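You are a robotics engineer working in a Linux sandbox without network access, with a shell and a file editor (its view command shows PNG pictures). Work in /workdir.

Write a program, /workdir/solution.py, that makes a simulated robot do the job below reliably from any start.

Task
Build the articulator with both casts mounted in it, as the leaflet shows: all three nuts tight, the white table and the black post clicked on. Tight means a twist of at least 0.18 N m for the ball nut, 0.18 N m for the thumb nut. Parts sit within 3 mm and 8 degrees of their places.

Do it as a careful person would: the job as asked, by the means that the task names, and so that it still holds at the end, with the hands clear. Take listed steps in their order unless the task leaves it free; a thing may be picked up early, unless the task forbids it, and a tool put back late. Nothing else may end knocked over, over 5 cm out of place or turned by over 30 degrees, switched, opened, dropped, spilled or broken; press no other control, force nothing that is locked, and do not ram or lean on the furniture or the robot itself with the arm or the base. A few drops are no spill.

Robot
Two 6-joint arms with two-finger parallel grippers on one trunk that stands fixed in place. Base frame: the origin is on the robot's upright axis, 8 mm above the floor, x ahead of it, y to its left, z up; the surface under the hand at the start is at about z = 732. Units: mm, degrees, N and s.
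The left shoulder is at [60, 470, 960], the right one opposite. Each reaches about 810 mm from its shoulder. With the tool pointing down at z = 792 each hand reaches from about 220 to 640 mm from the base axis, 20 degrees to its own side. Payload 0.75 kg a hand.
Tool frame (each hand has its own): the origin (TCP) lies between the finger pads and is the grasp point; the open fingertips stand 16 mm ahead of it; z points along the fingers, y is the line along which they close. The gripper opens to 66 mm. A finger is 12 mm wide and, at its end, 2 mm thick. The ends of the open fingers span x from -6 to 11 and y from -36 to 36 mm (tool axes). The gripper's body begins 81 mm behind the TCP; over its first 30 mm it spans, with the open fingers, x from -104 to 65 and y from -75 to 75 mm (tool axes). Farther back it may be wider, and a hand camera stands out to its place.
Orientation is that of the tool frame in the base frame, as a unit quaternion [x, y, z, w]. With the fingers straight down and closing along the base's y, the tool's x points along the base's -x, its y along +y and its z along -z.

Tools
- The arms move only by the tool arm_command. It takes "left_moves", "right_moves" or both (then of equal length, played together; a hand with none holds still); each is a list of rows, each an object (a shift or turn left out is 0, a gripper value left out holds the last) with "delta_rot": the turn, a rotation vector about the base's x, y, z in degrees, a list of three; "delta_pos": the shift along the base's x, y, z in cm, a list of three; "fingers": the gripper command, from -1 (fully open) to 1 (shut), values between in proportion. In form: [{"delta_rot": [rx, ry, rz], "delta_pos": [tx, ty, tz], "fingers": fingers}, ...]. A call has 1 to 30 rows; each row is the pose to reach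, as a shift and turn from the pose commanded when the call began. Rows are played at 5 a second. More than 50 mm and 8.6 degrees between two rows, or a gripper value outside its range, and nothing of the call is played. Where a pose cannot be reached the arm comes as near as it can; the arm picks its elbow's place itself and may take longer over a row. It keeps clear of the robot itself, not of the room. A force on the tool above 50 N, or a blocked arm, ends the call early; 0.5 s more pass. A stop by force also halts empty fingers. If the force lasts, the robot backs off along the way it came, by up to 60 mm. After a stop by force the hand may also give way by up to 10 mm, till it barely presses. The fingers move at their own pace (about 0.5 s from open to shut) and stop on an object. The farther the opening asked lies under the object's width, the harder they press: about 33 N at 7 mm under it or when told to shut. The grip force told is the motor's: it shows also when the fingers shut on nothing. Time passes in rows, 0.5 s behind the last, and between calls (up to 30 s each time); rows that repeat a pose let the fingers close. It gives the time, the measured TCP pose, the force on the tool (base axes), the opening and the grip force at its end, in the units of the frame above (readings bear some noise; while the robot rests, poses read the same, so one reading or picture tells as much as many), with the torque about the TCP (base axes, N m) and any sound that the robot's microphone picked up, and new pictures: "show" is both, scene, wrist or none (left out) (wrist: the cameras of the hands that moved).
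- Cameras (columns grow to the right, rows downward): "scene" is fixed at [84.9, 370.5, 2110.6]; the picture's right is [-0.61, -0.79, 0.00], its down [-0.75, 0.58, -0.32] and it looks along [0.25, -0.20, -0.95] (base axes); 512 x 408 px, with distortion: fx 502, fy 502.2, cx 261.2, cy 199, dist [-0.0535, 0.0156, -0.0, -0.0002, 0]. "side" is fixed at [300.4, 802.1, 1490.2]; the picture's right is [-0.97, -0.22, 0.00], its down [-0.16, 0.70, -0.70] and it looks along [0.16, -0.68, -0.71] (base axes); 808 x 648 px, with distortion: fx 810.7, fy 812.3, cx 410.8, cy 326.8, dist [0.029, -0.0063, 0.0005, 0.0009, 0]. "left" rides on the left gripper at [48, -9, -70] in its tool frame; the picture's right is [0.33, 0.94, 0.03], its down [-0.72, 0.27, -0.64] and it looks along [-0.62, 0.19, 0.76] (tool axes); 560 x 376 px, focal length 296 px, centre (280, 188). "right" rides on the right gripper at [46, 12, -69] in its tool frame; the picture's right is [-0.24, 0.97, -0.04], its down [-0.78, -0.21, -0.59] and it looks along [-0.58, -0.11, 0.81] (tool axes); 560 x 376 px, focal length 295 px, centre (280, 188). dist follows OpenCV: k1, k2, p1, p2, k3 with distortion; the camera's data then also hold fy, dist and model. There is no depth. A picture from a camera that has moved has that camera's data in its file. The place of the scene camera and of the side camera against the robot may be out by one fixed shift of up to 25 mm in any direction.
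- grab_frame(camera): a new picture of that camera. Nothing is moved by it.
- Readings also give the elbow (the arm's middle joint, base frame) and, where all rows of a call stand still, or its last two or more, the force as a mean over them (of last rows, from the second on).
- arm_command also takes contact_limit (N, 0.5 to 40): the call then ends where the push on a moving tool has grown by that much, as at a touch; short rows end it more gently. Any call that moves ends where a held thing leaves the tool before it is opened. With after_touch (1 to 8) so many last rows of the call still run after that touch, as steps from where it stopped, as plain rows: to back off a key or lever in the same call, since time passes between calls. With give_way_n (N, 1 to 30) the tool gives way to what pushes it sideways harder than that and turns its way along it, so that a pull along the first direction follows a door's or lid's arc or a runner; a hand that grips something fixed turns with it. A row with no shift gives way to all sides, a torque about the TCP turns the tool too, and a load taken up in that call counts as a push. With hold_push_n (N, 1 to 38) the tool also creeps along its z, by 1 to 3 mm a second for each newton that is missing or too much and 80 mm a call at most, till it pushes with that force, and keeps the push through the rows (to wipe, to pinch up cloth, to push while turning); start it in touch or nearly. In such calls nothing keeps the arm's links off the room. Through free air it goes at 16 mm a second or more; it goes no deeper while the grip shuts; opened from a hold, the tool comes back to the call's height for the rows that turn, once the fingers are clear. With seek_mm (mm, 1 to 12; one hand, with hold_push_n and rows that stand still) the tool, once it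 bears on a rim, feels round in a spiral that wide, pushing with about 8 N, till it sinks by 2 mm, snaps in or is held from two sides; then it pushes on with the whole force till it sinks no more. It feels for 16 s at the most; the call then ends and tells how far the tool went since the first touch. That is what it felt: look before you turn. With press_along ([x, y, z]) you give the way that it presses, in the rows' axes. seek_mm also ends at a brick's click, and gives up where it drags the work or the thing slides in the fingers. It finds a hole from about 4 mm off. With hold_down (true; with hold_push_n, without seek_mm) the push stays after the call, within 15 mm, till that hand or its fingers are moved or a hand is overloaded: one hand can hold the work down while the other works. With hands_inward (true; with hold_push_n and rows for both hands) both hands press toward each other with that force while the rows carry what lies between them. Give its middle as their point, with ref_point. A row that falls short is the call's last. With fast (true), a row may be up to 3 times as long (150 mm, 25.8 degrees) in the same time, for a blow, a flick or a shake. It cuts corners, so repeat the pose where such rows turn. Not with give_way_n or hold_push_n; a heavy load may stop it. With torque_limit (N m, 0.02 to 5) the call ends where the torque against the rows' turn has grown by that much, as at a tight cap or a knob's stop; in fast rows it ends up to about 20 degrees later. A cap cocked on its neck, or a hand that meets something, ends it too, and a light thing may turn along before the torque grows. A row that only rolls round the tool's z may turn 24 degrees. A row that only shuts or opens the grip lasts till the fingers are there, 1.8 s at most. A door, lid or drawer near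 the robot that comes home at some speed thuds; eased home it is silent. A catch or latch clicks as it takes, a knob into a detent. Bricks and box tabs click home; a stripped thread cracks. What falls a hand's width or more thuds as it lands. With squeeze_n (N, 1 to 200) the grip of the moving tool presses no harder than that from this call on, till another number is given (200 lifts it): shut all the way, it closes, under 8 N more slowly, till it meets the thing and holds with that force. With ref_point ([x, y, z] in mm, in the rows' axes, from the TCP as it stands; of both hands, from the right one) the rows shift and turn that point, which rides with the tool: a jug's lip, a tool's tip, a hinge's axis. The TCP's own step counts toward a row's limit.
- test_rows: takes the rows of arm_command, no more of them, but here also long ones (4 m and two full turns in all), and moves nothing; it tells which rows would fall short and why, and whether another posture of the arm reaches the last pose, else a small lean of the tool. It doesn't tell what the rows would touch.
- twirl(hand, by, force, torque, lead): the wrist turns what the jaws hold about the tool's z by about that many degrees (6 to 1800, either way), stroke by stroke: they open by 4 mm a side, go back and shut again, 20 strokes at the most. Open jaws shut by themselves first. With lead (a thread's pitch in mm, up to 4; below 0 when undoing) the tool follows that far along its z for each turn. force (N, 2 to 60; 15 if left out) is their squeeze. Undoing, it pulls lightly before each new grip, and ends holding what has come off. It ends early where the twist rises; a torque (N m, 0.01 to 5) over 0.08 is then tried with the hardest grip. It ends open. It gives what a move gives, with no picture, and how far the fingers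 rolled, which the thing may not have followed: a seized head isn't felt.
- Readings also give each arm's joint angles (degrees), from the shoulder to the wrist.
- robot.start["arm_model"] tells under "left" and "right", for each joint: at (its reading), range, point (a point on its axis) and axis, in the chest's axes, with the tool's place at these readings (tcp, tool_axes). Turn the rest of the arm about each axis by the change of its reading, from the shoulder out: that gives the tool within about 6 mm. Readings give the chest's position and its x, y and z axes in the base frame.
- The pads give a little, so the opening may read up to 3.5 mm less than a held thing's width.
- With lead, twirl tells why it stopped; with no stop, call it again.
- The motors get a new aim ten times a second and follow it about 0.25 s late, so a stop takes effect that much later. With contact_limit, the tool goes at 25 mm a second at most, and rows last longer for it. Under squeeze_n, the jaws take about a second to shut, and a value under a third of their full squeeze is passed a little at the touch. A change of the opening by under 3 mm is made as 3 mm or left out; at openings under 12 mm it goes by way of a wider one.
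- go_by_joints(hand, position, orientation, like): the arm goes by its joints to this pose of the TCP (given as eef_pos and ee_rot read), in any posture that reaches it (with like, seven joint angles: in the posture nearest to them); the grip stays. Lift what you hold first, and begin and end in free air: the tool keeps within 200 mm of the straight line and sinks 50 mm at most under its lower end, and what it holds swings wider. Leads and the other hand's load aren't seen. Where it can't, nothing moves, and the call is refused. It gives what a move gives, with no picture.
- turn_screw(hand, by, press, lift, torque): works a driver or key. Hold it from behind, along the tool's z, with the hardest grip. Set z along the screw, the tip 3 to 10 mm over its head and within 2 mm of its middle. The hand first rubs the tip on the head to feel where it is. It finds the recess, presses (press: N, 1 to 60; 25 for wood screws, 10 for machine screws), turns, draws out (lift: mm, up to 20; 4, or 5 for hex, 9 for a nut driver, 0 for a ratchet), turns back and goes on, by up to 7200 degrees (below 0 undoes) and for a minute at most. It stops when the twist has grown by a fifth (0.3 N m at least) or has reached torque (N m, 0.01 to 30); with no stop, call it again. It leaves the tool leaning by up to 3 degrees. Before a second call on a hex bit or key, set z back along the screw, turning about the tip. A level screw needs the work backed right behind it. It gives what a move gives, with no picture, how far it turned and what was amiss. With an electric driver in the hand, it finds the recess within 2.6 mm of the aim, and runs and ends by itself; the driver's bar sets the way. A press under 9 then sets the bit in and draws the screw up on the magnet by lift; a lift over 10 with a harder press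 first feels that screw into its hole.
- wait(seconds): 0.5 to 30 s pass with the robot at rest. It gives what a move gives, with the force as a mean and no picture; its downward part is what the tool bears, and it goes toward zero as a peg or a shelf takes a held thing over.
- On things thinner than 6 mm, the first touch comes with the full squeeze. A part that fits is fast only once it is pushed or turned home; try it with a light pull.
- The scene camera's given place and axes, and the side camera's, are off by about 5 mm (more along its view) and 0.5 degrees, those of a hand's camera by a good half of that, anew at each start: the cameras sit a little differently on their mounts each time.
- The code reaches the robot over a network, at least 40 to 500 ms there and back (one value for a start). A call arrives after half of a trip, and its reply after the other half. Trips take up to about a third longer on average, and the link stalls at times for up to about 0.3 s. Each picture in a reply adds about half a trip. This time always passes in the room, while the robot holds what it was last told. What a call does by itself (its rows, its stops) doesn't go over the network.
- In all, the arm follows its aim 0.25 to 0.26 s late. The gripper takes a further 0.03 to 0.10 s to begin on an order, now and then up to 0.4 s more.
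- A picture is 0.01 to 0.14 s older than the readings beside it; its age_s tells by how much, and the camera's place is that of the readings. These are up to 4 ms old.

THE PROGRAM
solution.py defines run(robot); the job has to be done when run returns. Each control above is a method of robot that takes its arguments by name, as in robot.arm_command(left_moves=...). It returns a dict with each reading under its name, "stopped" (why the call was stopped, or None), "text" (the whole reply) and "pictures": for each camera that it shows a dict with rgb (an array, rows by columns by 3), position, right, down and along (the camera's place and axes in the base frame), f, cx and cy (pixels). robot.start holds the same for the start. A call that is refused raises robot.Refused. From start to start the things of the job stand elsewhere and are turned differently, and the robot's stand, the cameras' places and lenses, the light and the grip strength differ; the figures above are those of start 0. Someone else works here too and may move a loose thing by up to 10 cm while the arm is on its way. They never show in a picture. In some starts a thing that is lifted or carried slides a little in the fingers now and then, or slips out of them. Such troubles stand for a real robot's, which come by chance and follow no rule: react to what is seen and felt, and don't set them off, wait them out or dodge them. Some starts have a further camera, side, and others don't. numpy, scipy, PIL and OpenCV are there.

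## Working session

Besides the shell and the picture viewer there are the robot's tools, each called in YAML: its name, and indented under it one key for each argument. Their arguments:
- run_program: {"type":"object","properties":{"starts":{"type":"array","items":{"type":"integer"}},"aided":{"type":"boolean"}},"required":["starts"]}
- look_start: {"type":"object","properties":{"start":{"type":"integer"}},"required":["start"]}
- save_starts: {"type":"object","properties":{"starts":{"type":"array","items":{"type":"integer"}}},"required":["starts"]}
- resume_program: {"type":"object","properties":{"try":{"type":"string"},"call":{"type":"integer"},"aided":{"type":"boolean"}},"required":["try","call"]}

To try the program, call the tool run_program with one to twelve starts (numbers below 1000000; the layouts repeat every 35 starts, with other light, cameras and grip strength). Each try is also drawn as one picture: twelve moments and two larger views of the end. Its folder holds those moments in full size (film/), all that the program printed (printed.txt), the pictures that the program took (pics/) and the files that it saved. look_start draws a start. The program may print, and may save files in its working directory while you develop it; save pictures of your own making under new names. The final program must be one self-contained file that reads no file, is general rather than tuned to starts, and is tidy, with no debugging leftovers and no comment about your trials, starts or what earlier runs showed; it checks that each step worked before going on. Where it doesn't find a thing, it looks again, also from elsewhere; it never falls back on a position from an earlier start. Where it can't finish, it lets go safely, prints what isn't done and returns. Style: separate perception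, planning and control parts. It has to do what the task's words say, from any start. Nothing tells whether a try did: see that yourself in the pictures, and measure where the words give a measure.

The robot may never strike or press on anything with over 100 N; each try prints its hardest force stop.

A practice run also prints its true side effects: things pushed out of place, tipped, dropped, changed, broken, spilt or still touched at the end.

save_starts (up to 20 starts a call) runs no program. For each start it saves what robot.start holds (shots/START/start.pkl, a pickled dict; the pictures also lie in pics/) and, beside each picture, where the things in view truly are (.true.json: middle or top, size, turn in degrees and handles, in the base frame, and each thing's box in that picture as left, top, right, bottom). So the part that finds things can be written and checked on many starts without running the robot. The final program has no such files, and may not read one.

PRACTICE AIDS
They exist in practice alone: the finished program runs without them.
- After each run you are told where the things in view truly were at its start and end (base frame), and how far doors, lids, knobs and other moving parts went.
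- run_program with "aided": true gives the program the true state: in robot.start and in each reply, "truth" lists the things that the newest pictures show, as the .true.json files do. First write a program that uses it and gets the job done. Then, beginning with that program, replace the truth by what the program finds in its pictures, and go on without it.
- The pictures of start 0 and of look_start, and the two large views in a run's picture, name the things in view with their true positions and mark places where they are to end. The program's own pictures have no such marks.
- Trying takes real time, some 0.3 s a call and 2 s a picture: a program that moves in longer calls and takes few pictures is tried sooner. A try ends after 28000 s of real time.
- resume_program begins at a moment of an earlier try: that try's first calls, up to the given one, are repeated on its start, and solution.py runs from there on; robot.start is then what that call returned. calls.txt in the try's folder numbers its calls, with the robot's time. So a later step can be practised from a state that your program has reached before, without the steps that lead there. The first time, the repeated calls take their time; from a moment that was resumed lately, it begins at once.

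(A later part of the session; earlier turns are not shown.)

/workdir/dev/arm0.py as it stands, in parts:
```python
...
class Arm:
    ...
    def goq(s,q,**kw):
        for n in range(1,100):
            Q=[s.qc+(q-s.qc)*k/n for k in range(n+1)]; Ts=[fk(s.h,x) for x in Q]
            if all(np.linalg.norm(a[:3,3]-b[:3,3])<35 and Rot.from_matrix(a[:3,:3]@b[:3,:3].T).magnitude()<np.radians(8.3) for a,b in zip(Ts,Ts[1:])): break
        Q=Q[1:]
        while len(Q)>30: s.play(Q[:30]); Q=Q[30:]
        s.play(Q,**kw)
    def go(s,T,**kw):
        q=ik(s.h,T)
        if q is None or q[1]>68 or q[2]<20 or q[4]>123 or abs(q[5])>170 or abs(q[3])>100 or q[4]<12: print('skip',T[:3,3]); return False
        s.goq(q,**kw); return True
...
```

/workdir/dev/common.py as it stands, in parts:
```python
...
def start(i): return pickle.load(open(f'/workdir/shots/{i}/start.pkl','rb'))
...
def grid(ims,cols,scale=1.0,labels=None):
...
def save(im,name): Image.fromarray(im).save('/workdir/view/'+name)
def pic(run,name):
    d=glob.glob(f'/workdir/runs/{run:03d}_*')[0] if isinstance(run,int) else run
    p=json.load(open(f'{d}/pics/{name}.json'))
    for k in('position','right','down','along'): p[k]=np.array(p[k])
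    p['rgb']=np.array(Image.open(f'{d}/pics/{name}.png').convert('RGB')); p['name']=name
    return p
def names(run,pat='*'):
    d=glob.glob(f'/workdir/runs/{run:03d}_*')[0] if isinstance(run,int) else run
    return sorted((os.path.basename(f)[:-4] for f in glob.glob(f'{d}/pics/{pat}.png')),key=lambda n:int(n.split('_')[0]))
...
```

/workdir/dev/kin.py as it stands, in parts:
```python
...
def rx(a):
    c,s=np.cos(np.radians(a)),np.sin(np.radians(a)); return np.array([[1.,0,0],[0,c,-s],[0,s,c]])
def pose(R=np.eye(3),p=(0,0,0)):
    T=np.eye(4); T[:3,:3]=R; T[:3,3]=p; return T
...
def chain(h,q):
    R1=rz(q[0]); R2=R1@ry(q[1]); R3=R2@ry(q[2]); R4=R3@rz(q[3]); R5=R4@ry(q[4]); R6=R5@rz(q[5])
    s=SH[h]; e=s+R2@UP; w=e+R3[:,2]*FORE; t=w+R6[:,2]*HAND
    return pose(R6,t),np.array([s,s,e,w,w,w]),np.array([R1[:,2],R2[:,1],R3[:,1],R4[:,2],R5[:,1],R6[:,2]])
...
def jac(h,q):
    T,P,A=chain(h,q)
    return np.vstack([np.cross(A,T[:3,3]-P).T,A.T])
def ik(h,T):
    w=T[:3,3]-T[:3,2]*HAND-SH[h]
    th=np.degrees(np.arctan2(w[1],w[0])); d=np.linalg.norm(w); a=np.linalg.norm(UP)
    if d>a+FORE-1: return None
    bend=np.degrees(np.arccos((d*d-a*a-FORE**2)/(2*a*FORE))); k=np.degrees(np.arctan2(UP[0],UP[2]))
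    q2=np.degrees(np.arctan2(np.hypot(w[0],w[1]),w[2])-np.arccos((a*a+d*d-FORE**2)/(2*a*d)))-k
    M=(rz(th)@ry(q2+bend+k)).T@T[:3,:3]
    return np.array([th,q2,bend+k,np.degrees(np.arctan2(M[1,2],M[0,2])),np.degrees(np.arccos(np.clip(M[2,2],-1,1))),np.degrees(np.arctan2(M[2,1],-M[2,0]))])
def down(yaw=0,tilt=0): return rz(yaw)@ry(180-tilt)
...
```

View /workdir/view/a.png

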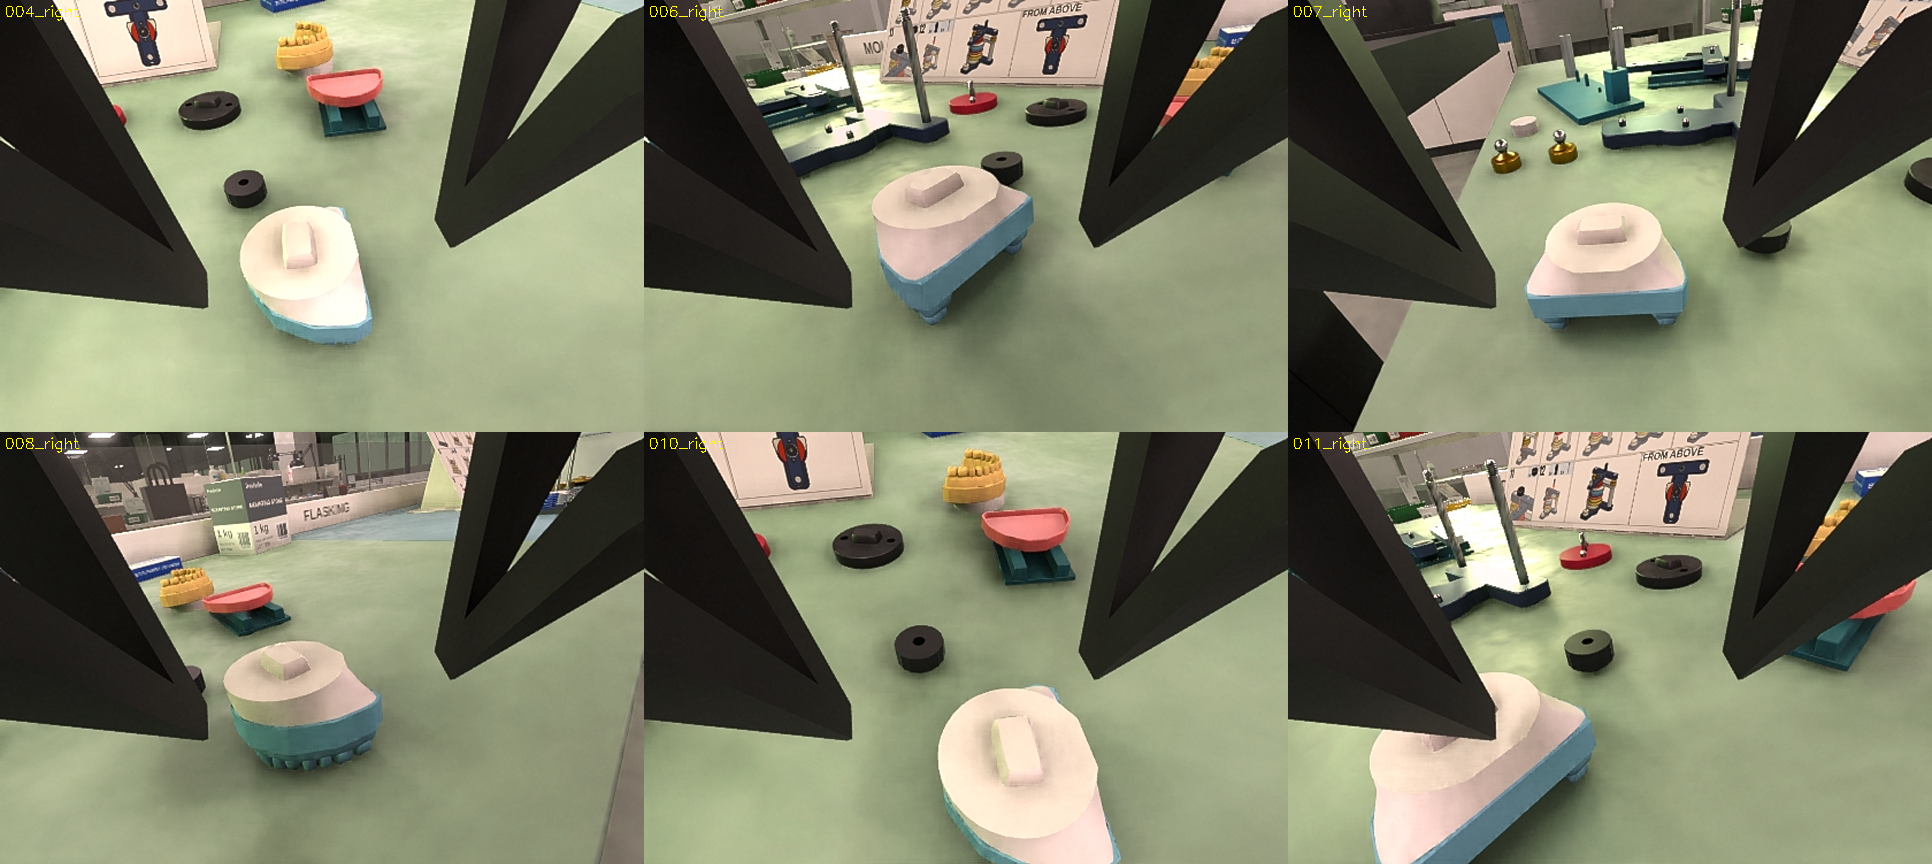

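```bash
cd /workdir/dev && python3 -c "
from common import *
N=['015_right', '017_right', '018_right', '019_right', '021_right', '022_right', '023_right', '025_right', '026_right', '028_right','040_left','044_left']
save(grid([pic(5,n)['rgb'][::-1,::-1][140:290,190:370] for n in N],4,2.6,N),'a.png')
"
```

```text
(no output)
```

View /workdir/view/a.png

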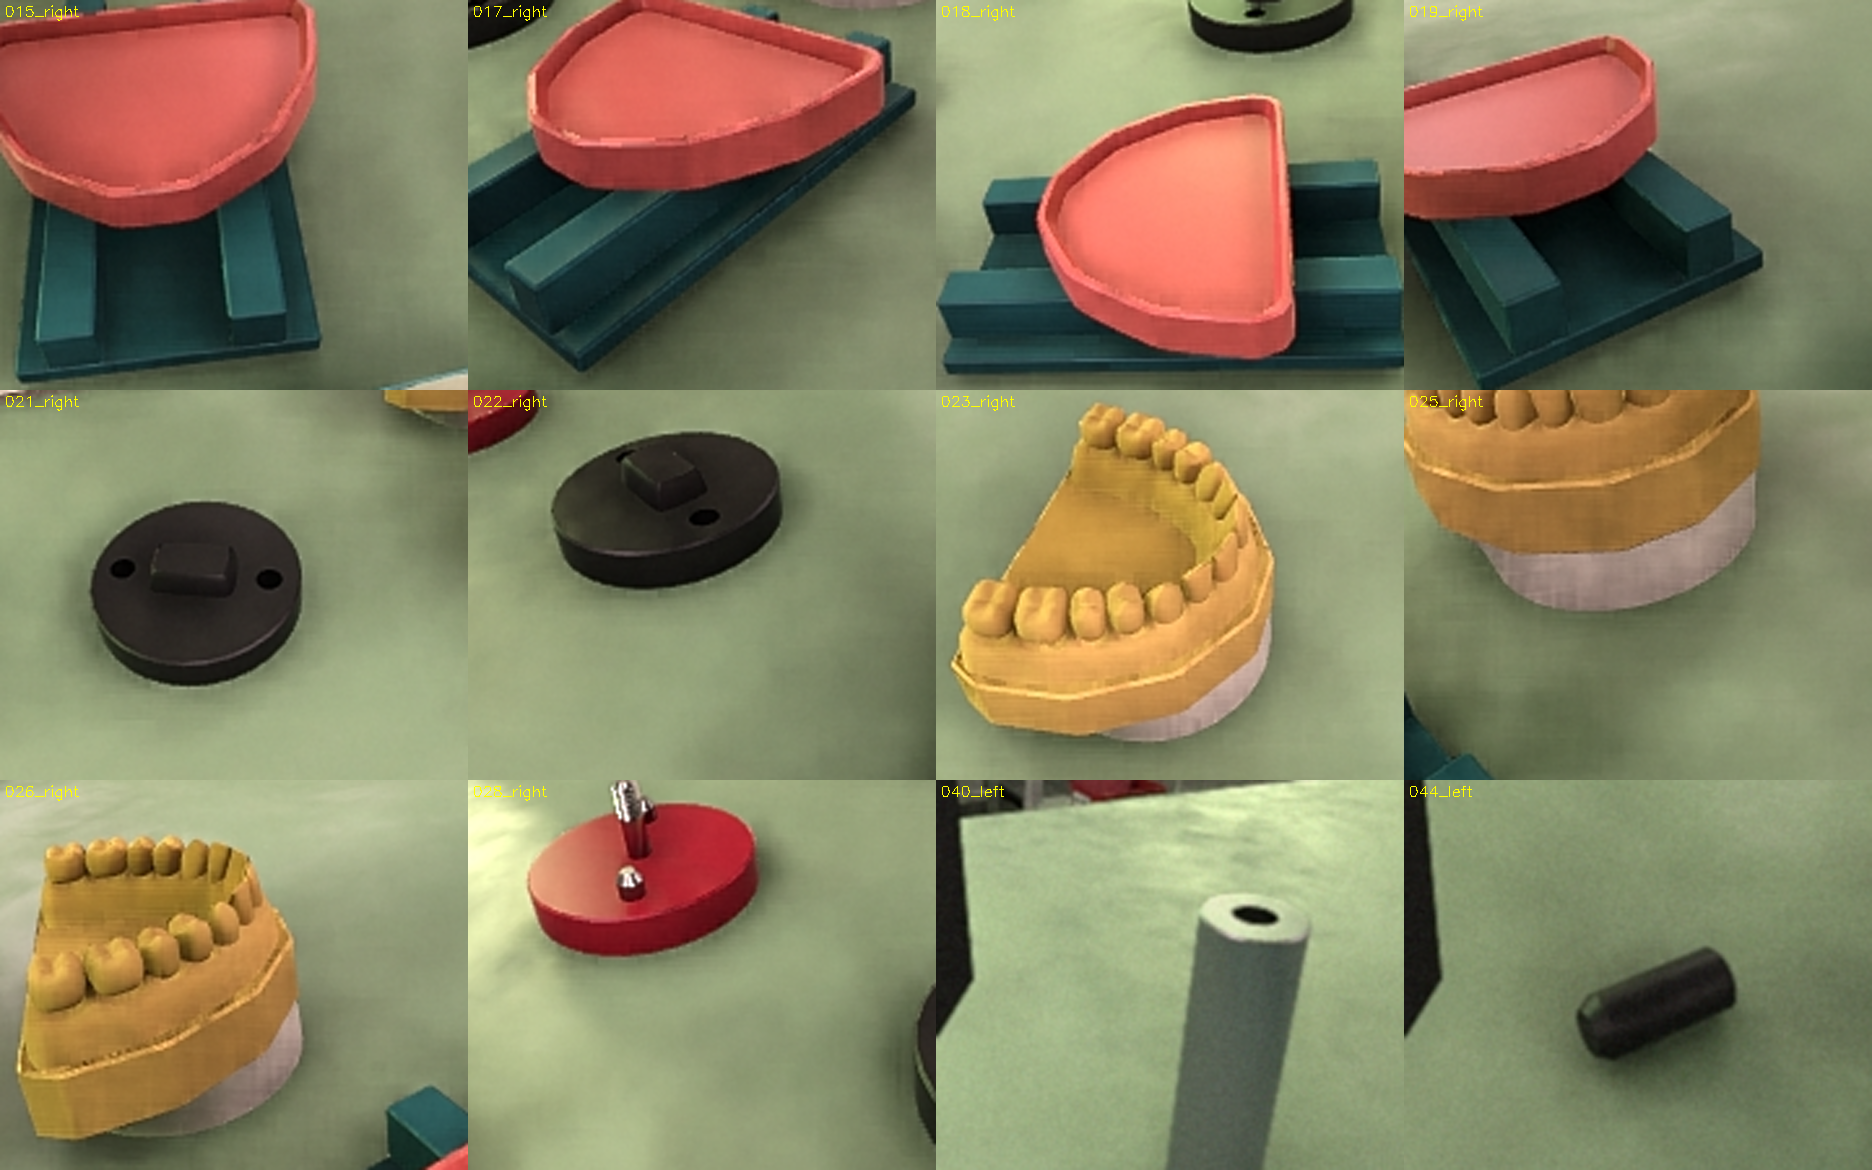

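```bash
cd /workdir/dev && cat > ../solution.py <<'EOF'
import sys; sys.path.insert(0,'/workdir/dev')
from arm0 import *
def run(robot):
    t0=time.time()
    L, R = Arm(robot, 'left'), Arm(robot, 'right')
    rng=np.random.default_rng(0)
    R.go(pose(down(),[330,-520,1000]))
    if abs(robot.start['left_eef_pos'][0]-341.8)<.5:
        for x,y,z in ((640,180,885),(630,90,885),(615,10,885),(575,20,830),(590,100,830),(600,190,830)):
            L.go(pose(down(-25,27),[x,y,z]),show='wrist')
    for A,sg in((L,1),(R,-1)):
        A.go(pose(down(),[400,sg*200,950]))
        n=0
        while n<45:
            p=np.array([rng.uniform(300,520),sg*rng.uniform(-30,380),rng.uniform(900,960)])
            if np.linalg.norm(p-A.T[:3,3])>170: continue
            aim=np.array([450,0])+rng.normal(0,90,2)-p[:2]
            T=pose(down(np.degrees(np.arctan2(aim[1],aim[0])),np.clip(np.degrees(np.arctan2(np.linalg.norm(aim),250))-30,-25,20))@rx(rng.uniform(-12,12)),p)
            q=ik(A.h,T)
            if q is None or q[2]<40 or q[4]>120 or abs(q[5])>165 or q[4]<30: continue
            A.goq(q,show='wrist'); A.log[-1]['pic']=A.o['pictures'][A.h]; A.log[-1]['truth']=A.o['truth']; n+=1
        A.go(pose(down(),[350,sg*50,920])); q0=A.qc.copy()
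        for k in range(25): A.goq(q0+rng.uniform(-1.6,1.6,6))
        for d in (.15,-.15):
            for k in range(22): A.goq(A.qc+d*np.array([1,1,-1,1,1,1]))
        A.go(pose(down(),[330,sg*520,1000]))
    o=robot.grab_frame(camera='scene'); o=robot.grab_frame(camera='side')
    pickle.dump({'left':L.log,'right':R.log},open('log.pkl','wb'))
    print(t0,time.time()-t0)
EOF
```

```text
(no output)
```

run_program:
  starts: [0,1,20]
  aided: true

```text
start 0: the program ran to its end; ended at 376 s after 241 calls; force stops 0; side effects: none; picture: runs/006_start0/film.png
truly, at the start (base frame, mm): articulator frame middle [446.0, 88.0, 782.0], turned -96.0 degrees; column middle [417.0, 413.0, 765.0], turned -156.0 degrees; column middle [331.0, 430.0, 765.0], turned -33.0 degrees; cross bar middle [581.0, 294.0, 753.0], turned 71.0 degrees; black mounting plate middle [574.0, -53.0, 740.0], turned -112.0 degrees; yellow mounted cast middle [635.0, -157.0, 751.0], turned -31.0 degrees; wax bite middle [536.0, -166.0, 752.0], turned -98.0 degrees; blue mounted cast middle [371.0, -95.0, 754.0], turned 174.0 degrees; red mounting plate middle [589.0, 48.0, 747.0], turned -54.0 degrees; upper arm middle [484.0, 305.0, 758.0], turned -104.0 degrees; incisal pin middle [397.0, 198.0, 797.0], turned -70.0 degrees; ball nut middle [337.0, 75.0, 746.0], turned 117.0 degrees; ball nut middle [286.0, 73.0, 746.0], turned -61.0 degrees; pin table middle [290.0, 163.0, 739.0], turned 175.0 degrees; thumb nut middle [450.0, -74.0, 740.0], turned 59.0 degrees; prop post middle [542.0, 405.0, 739.0], turned 141.0 degrees
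truly, at the end (base frame, mm): articulator frame middle [446.0, 88.0, 782.0], turned -96.0 degrees; column middle [417.0, 413.0, 765.0], turned -156.0 degrees; column middle [331.0, 430.0, 765.0], turned -33.0 degrees; cross bar middle [581.0, 294.0, 753.0], turned 71.0 degrees; black mounting plate middle [574.0, -53.0, 740.0], turned -112.0 degrees; yellow mounted cast middle [635.0, -157.0, 751.0], turned -31.0 degrees; wax bite middle [536.0, -166.0, 752.0], turned -98.0 degrees; blue mounted cast middle [371.0, -95.0, 754.0], turned 174.0 degrees; red mounting plate middle [589.0, 48.0, 747.0], turned -54.0 degrees; upper arm middle [484.0, 305.0, 758.0], turned -104.0 degrees; incisal pin middle [397.0, 198.0, 797.0], turned -70.0 degrees; ball nut middle [337.0, 75.0, 746.0], turned 117.0 degrees; ball nut middle [286.0, 73.0, 746.0], turned -61.0 degrees; pin table middle [290.0, 163.0, 739.0], turned 175.0 degrees; thumb nut middle [450.0, -74.0, 740.0], turned 59.0 degrees; prop post middle [542.0, 405.0, 739.0], turned 141.0 degrees
skip [630.  90. 885.]
skip [615.  10. 885.]
1799050108.3109398 266.898987531662

start 1: the program ran to its end; ended at 397 s after 237 calls; force stops 0; side effects: none; picture: runs/006_start1/film.png
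truly, at the start (base frame, mm): articulator frame middle [367.0, -30.0, 779.0], turned 100.0 degrees; column middle [542.0, 260.0, 763.0], turned -34.0 degrees; column middle [373.0, 332.0, 763.0], turned 28.0 degrees; cross bar middle [624.0, 126.0, 752.0], turned -108.0 degrees; black mounting plate middle [327.0, -159.0, 739.0], turned -138.0 degrees; yellow mounted cast middle [537.0, -10.0, 749.0], turned -7.0 degrees; wax bite middle [326.0, -252.0, 751.0], turned -113.0 degrees; blue mounted cast middle [370.0, -408.0, 752.0], turned 148.0 degrees; red mounting plate middle [457.0, -162.0, 745.0], turned -162.0 degrees; upper arm middle [517.0, 168.0, 757.0], turned -19.0 degrees; incisal pin middle [394.0, 109.0, 793.0], turned -95.0 degrees; ball nut middle [681.0, 228.0, 744.0], turned 68.0 degrees; ball nut middle [439.0, 300.0, 744.0], turned 114.0 degrees; pin table middle [413.0, 190.0, 747.0], turned 178.0 degrees; thumb nut middle [606.0, -100.0, 738.0], turned 1.0 degrees; prop post middle [591.0, -48.0, 738.0], turned -12.0 degrees
truly, at the end (base frame, mm): articulator frame middle [367.0, -30.0, 779.0], turned 100.0 degrees; column middle [542.0, 260.0, 763.0], turned -34.0 degrees; column middle [373.0, 332.0, 763.0], turned 28.0 degrees; cross bar middle [624.0, 126.0, 752.0], turned -108.0 degrees; black mounting plate middle [327.0, -159.0, 739.0], turned -138.0 degrees; yellow mounted cast middle [537.0, -10.0, 749.0], turned -7.0 degrees; wax bite middle [326.0, -252.0, 751.0], turned -113.0 degrees; blue mounted cast middle [370.0, -408.0, 752.0], turned 148.0 degrees; red mounting plate middle [457.0, -162.0, 745.0], turned -162.0 degrees; upper arm middle [517.0, 168.0, 757.0], turned -19.0 degrees; incisal pin middle [394.0, 109.0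, 793.0], turned -95.0 degrees; ball nut middle [681.0, 228.0, 744.0], turned 68.0 degrees; ball nut middle [439.0, 300.0, 744.0], turned 114.0 degrees; pin table middle [413.0, 190.0, 747.0], turned 178.0 degrees; thumb nut middle [606.0, -100.0, 738.0], turned 1.0 degrees; prop post middle [591.0, -48.0, 738.0], turned -12.0 degrees
1799050112.0643497 277.7366986274719

start 20: the program ran to its end; ended at 399 s after 237 calls; force stops 0; side effects: none; picture: runs/006_start20/film.png
truly, at the start (base frame, mm): articulator frame middle [375.0, -5.0, 787.0], turned 97.0 degrees; column middle [466.0, 157.0, 769.0], turned 149.0 degrees; column middle [320.0, 302.0, 779.0], turned -61.0 degrees; cross bar middle [493.0, 278.0, 757.0], turned 84.0 degrees; black mounting plate middle [526.0, -187.0, 744.0], turned -129.0 degrees; yellow mounted cast middle [511.0, 40.0, 755.0], turned -109.0 degrees; wax bite middle [355.0, -352.0, 756.0], turned 108.0 degrees; blue mounted cast middle [513.0, -332.0, 758.0], turned -89.0 degrees; red mounting plate middle [687.0, -180.0, 750.0], turned 69.0 degrees; upper arm middle [395.0, 255.0, 763.0], turned 37.0 degrees; incisal pin middle [333.0, 183.0, 802.0], turned -83.0 degrees; ball nut middle [255.0, 321.0, 759.0], turned -19.0 degrees; ball nut middle [331.0, 415.0, 750.0], turned -97.0 degrees; pin table middle [526.0, 395.0, 743.0], turned -140.0 degrees; thumb nut middle [396.0, 377.0, 744.0], turned 116.0 degrees; prop post middle [318.0, 134.0, 743.0], turned -178.0 degrees
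truly, at the end (base frame, mm): articulator frame middle [375.0, -5.0, 787.0], turned 97.0 degrees; column middle [466.0, 157.0, 769.0], turned 149.0 degrees; column middle [320.0, 302.0, 779.0], turned -61.0 degrees; cross bar middle [493.0, 278.0, 757.0], turned 84.0 degrees; black mounting plate middle [526.0, -187.0, 744.0], turned -129.0 degrees; yellow mounted cast middle [511.0, 40.0, 755.0], turned -109.0 degrees; wax bite middle [355.0, -352.0, 756.0], turned 108.0 degrees; blue mounted cast middle [513.0, -332.0, 758.0], turned -89.0 degrees; red mounting plate middle [687.0, -180.0, 750.0], turned 69.0 degrees; upper arm middle [395.0, 255.0, 763.0], turned 37.0 degrees; incisal pin middle [333.0, 183.0, 802.0], turned -83.0 degrees; ball nut middle [255.0, 321.0, 759.0], turned -19.0 degrees; ball nut middle [331.0, 415.0, 750.0], turned -97.0 degrees; pin table middle [526.0, 395.0, 743.0], turned -140.0 degrees; thumb nut middle [396.0, 377.0, 744.0], turned 116.0 degrees; prop post middle [318.0, 134.0, 743.0], turned -178.0 degrees
1799050115.1653543 278.0612165927887
```

```bash
cd /workdir/dev; cat > fric.py <<'EOF'
from common import *
from kin import *
r='/workdir/runs/006_start0'
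N=names(r)[4:8]
save(grid([pic(r,n)['rgb'][::-1,::-1] for n in N],2,1.7,N),'a.png')
for st in (0,1,20):
  L=pickle.load(open(f'../runs/006_start{st}/log.pkl','rb'))
  for h in L:
    E=L[h]
    q=np.array([e['q'] for e in E]); q0=np.array([e['q0'] for e in E]); qc=np.array([e['Q'][-1] for e in E])
    tau=[]
    for e in E:
        T,P,A=chain(h,e['q']); tau.append(np.r_[np.cross(A,P[3]-P)[:3]@e['W'][:3]/1000,A[3:]@e['W'][3:]])
    tau=np.array(tau)
    tau2=np.array([jac(h,e['q']).T@(e['W']*[1e-3,1e-3,1e-3,0,0,0]) for e in E])
    print(st,h)
    for j in range(6):
        d=q[:,j]-q0[:,j]; out=[]
        for m in (d>1,d<-1,(d>.05)&(d<.3),(d<-.05)&(d>-.3)):
            out.append('%5.2f±%.2f'%((q-qc)[m,j].mean(),(q-qc)[m,j].std()))
        for t in (tau,tau2):
          for m in (d>1,d<-1): out.append('%5.2f±%.2f'%(t[m,j].mean(),t[m,j].std()))
        print('  ',j,*out)
L=pickle.load(open(f'../runs/006_start1/log.pkl','rb'))
for e in L['left'][-45:-1]: print(e['q']-e['q0'],e['q']-e['Q'][-1])
EOF
python3 fric.py
```

```text
0 left
   0  0.34±0.37  0.62±0.35 -0.18±0.22 -0.03±0.08 -0.18±0.20  0.06±0.28 -0.25±0.58  0.04±0.39
   1 -0.51±0.62  1.29±0.55 -0.42±0.87  0.77±0.83 -1.09±0.33  1.93±0.42  0.74±0.54  0.09±0.22
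   2 -0.17±0.92  0.85±1.32  1.53±0.39  1.57±0.37 -0.93±0.28  1.20±0.28 -2.68±0.53  2.91±0.67
   3 -0.98±0.74 -0.43±0.54  0.15±0.44  0.23±0.30 -0.05±0.03  0.06±0.04  0.05±0.17 -0.02±0.19
   4  0.51±1.21  1.01±1.16 -0.78±0.59 -0.56±0.49 -0.22±0.10  0.23±0.03  1.15±1.54 -1.29±1.32
   5  0.24±0.53  1.12±0.83 -0.24±0.15 -0.03±0.15 -0.00±0.03  0.01±0.03 -0.00±0.00 -0.00±0.00
0 right
   0 -0.55±0.36 -0.20±0.36 -0.22±0.06  0.03±0.13 -0.12±0.23  0.18±0.18  0.01±0.48  0.09±0.57
   1 -0.66±0.76  1.44±0.62 -0.79±1.14 -0.36±1.03 -1.30±0.24  2.07±0.43  0.75±0.98 -0.06±0.21
   2 -0.83±1.14  0.35±1.36  1.37±0.88  1.51±0.41 -1.11±0.24  1.31±0.23 -3.15±0.54  3.32±0.96
   3  0.37±0.55  0.96±0.72  0.03±0.14  0.10±0.20 -0.06±0.03  0.05±0.03  0.09±0.19 -0.08±0.17
   4  1.23±1.74  1.72±1.60 -0.63±0.38 -0.06±1.56 -0.22±0.10  0.26±0.03  1.25±1.93 -1.00±1.74
   5 -0.98±0.77 -0.09±0.69 -0.15±0.20  0.02±0.18 -0.02±0.03  0.01±0.03 -0.00±0.00  0.00±0.00
1 left
   0  0.21±0.27  0.62±0.37 -0.13±0.06  0.03±0.07 -0.15±0.17  0.07±0.22 -0.20±0.52  0.04±0.50
   1 -0.12±0.44  1.51±0.63 -0.50±0.76  0.91±0.66 -1.15±0.26  1.87±0.33  0.67±0.70  0.04±0.25
   2 -1.03±0.63 -0.05±0.77  0.81±0.32  1.19±0.19 -1.06±0.19  1.33±0.27 -2.74±0.56  3.16±0.72
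   3 -1.11±0.82 -0.34±0.62 -0.04±0.18  0.20±0.16 -0.04±0.02  0.06±0.03  0.06±0.17 -0.02±0.24
   4  1.13±1.09  1.58±1.03 -0.25±1.07 -0.56±0.53 -0.19±0.04  0.19±0.03  1.20±1.61 -1.31±1.19
   5 -0.01±0.54  1.20±0.96 -0.25±0.18  0.08±0.11 -0.01±0.03  0.02±0.04  0.00±0.00  0.00±0.00
1 right
   0 -0.49±0.30 -0.13±0.27 -0.12±0.11  0.06±0.22 -0.06±0.26  0.12±0.23 -0.00±0.52  0.01±0.52
   1 -0.20±0.66  1.49±0.58 -0.48±0.91  0.48±0.78 -1.08±0.21  1.83±0.45  0.86±1.07 -0.20±0.27
   2 -1.07±0.77 -0.12±1.21  0.58±0.54  0.97±0.39 -1.08±0.25  1.31±0.16 -2.99±0.55  3.50±0.52
   3  0.29±0.47  0.85±0.62 -0.14±0.08  0.05±0.13 -0.05±0.03  0.05±0.03  0.09±0.22 -0.05±0.17
   4  1.08±1.48  1.58±1.26 -0.40±0.21 -0.41±0.23 -0.19±0.03  0.20±0.03  1.16±1.84 -1.09±1.44
   5 -0.71±0.67 -0.06±0.63  0.02±0.22  0.21±0.20 -0.01±0.02  0.01±0.03  0.00±0.00 -0.00±0.00
20 left
   0  0.18±0.25  0.51±0.30 -0.27±0.15 -0.10±0.07 -0.12±0.17  0.08±0.24 -0.20±0.57  0.06±0.48
   1 -0.26±0.38  1.08±0.68 -0.31±0.63  0.52±1.02 -0.91±0.29  1.52±0.31  0.96±0.88 -0.32±0.30
   2 -0.72±0.49  0.39±0.58  0.56±0.59  1.07±0.29 -1.32±0.27  1.63±0.21 -3.05±0.53  3.60±0.54
   3 -0.93±0.67 -0.20±0.55  0.41±0.26  0.76±0.18 -0.06±0.03  0.07±0.02  0.07±0.18 -0.00±0.29
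   4  0.64±0.80  1.14±0.71 -0.34±0.26 -0.10±0.29 -0.26±0.03  0.26±0.04  1.26±1.66 -1.20±1.37
   5  0.10±0.49  0.82±0.68 -0.36±0.19 -0.09±0.07  0.00±0.03  0.01±0.04  0.00±0.00 -0.00±0.00
20 right
   0 -0.48±0.29 -0.09±0.29 -0.07±0.07  0.14±0.13 -0.12±0.23  0.09±0.21 -0.07±0.40 -0.01±0.46
   1 -0.18±0.69  1.63±0.62 -1.06±0.32 -0.21±0.85 -1.23±0.26  1.92±0.40  0.62±0.87 -0.05±0.32
   2 -1.38±0.94 -0.42±1.30  0.35±0.79  0.91±0.32 -0.96±0.23  1.14±0.30 -2.76±0.57  3.01±0.83
   3  0.29±0.60  0.91±0.67 -0.00±0.43  0.10±0.21 -0.05±0.03  0.06±0.02  0.05±0.20 -0.07±0.19
   4  1.59±1.59  2.05±1.42 -0.11±0.68  0.11±0.84 -0.18±0.10  0.20±0.04  1.17±1.83 -1.10±1.40
   5 -0.76±0.77 -0.02±0.69  0.00±0.15  0.26±0.18 -0.01±0.03  0.01±0.04 -0.00±0.00 -0.00±0.00
[-0.02  0.08 -0.14  0.04  0.31  0.32] [-0.1  -0.83  1.22 -0.13 -0.89 -0.27]
[ 0.01  0.17 -0.22  0.33  0.52 -0.05] [-0.24 -0.82  1.15  0.05 -0.51 -0.47]
[ 0.25  0.06 -0.02  0.   -0.04  0.13] [-0.14 -0.91  1.28 -0.1  -0.7  -0.49]
[ 0.23  0.15 -0.03 -0.02  0.03  0.23] [-0.07 -0.91  1.41 -0.27 -0.83 -0.41]
[ 0.06  0.22 -0.32  0.4   0.24  0.32] [-0.16 -0.84  1.23 -0.02 -0.73 -0.23]
[ 0.18  0.11 -0.19 -0.03  0.24  0.07] [-0.13 -0.87  1.19 -0.2  -0.65 -0.31]
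[ 0.23  0.    0.01  0.01 -0.03  0.23] [-0.05 -1.02  1.36 -0.34 -0.82 -0.23]
[ 0.01  0.43 -0.48  0.42  0.6   0.4 ] [-0.19 -0.74  1.02 -0.07 -0.37  0.02]
[ 0.19  0.    0.01  0.06 -0.34  0.06] [-0.15 -0.89  1.18 -0.16 -0.86 -0.07]
[ 0.06  0.15  0.01  0.34  0.3  -0.  ] [-0.23 -0.88  1.34  0.03 -0.7  -0.22]
[ 0.27  0.02 -0.05  0.01  0.02  0.15] [-0.12 -1.01  1.43 -0.11 -0.83 -0.22]
[ 0.1   0.02  0.03  0.   -0.05  0.09] [-0.17 -1.15  1.62 -0.26 -1.03 -0.28]
[ 0.14  0.42 -0.44  0.26  0.55  0.11] [-0.18 -0.88  1.32 -0.15 -0.63 -0.32]
[ 0.22  0.11 -0.18  0.01  0.06  0.11] [-0.11 -0.92  1.29 -0.29 -0.73 -0.36]
[ 0.28  0.    0.03  0.01 -0.05  0.27] [ 0.02 -1.06  1.48 -0.43 -0.93 -0.24]
[-0.06  0.29 -0.31  0.7   0.36  0.16] [-0.19 -0.93  1.32  0.12 -0.71 -0.23]
[ 0.15  0.07  0.02  0.08 -0.    0.02] [-0.18 -1.    1.48  0.05 -0.87 -0.36]
[ 0.24  0.12 -0.29 -0.08  0.22  0.27] [-0.09 -1.04  1.35 -0.18 -0.79 -0.24]
[ 0.06  0.47 -0.48  0.17  0.61  0.05] [-0.18 -0.72  1.01 -0.17 -0.34 -0.34]
[ 0.26  0.04 -0.06  0.01  0.    0.15] [-0.07 -0.83  1.1  -0.3  -0.48 -0.34]
[ 0.16 -0.01  0.11  0.01 -0.11  0.15] [-0.06 -0.98  1.36 -0.44 -0.75 -0.34]
[-0.01  0.06  0.    0.74  0.11  0.2 ] [-0.22 -1.07  1.51  0.15 -0.79 -0.28]
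[ 0.02  0.17 -0.24 -0.18  0.21  0.18] [-0.04 -0.76  1.12  0.12 -0.43  0.05]
[-0.07  0.04 -0.05 -0.    0.01  0.05] [ 0.04 -0.57  0.92  0.27 -0.27  0.24]
[-0.14  0.01 -0.01 -0.01  0.02 -0.14] [ 0.05 -0.41  0.76  0.41 -0.1   0.26]
[-0.12 -0.02  0.02 -0.46 -0.37 -0.17] [ 0.08 -0.29  0.63  0.1  -0.33  0.24]
[-0.12 -0.05  0.15 -0.   -0.09 -0.01] [ 0.11 -0.19  0.63  0.24 -0.27  0.38]
[-0.06 -0.01  0.2  -0.48 -0.4  -0.34] [ 0.2  -0.05  0.68 -0.09 -0.52  0.19]
[-0.31  0.    0.01 -0.02  0.   -0.31] [ 0.03  0.11  0.54  0.04 -0.37  0.03]
[-0.14  0.05  0.54  0.   -0.59 -0.06] [ 0.05  0.3   0.94  0.2  -0.81  0.13]
[-0.2   0.01 -0.04 -0.01  0.04 -0.19] [ 0.    0.46  0.75  0.33 -0.62  0.08]
[-0.22 -0.04  0.12 -0.01 -0.06 -0.23] [-0.07  0.57  0.72  0.47 -0.53  0.01]
[-0.05  0.08  0.2  -0.25 -0.24  0.1 ] [ 0.03  0.8   0.77  0.37 -0.62  0.26]
[-0.16 -0.05  0.12 -0.26 -0.16 -0.57] [ 0.02  0.9   0.74  0.26 -0.63 -0.16]
[-0.09  0.01  0.   -0.17 -0.03 -0.06] [ 0.07  1.05  0.59  0.24 -0.51 -0.07]
[-0.18 -0.04  0.05 -0.17 -0.03 -0.03] [ 0.05  1.16  0.49  0.22 -0.39  0.05]
[-0.14 -0.02  0.86 -0.09 -0.77 -0.04] [ 0.05  1.29  1.2   0.28 -1.01  0.16]
[-0.22  0.06 -0.05 -0.01 -0.   -0.21] [-0.01  1.51  1.    0.41 -0.86  0.09]
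[-0.17 -0.01 -0.06 -0.01  0.08 -0.16] [-0.03  1.64  0.79  0.55 -0.63  0.08]
[-0.06 -0.23  0.15 -0.38 -0.22 -0.32] [ 0.06  1.57  0.79  0.32 -0.7  -0.09]
[-0.13 -0.   -0.02 -0.17 -0.   -0.1 ] [ 0.08  1.71  0.62  0.3  -0.55 -0.03]
[-0.26 -0.04  0.04 -0.02  0.01 -0.25] [-0.03  1.82  0.51  0.44 -0.39 -0.14]
[-0.03 -0.29  0.28 -0.36 -0.3   0.05] [ 0.09  1.68  0.64  0.22 -0.54  0.06]
[-0.23 -0.05  0.06 -0.01 -0.01 -0.11] [ 0.02  1.79  0.55  0.36 -0.4   0.1 ]
```

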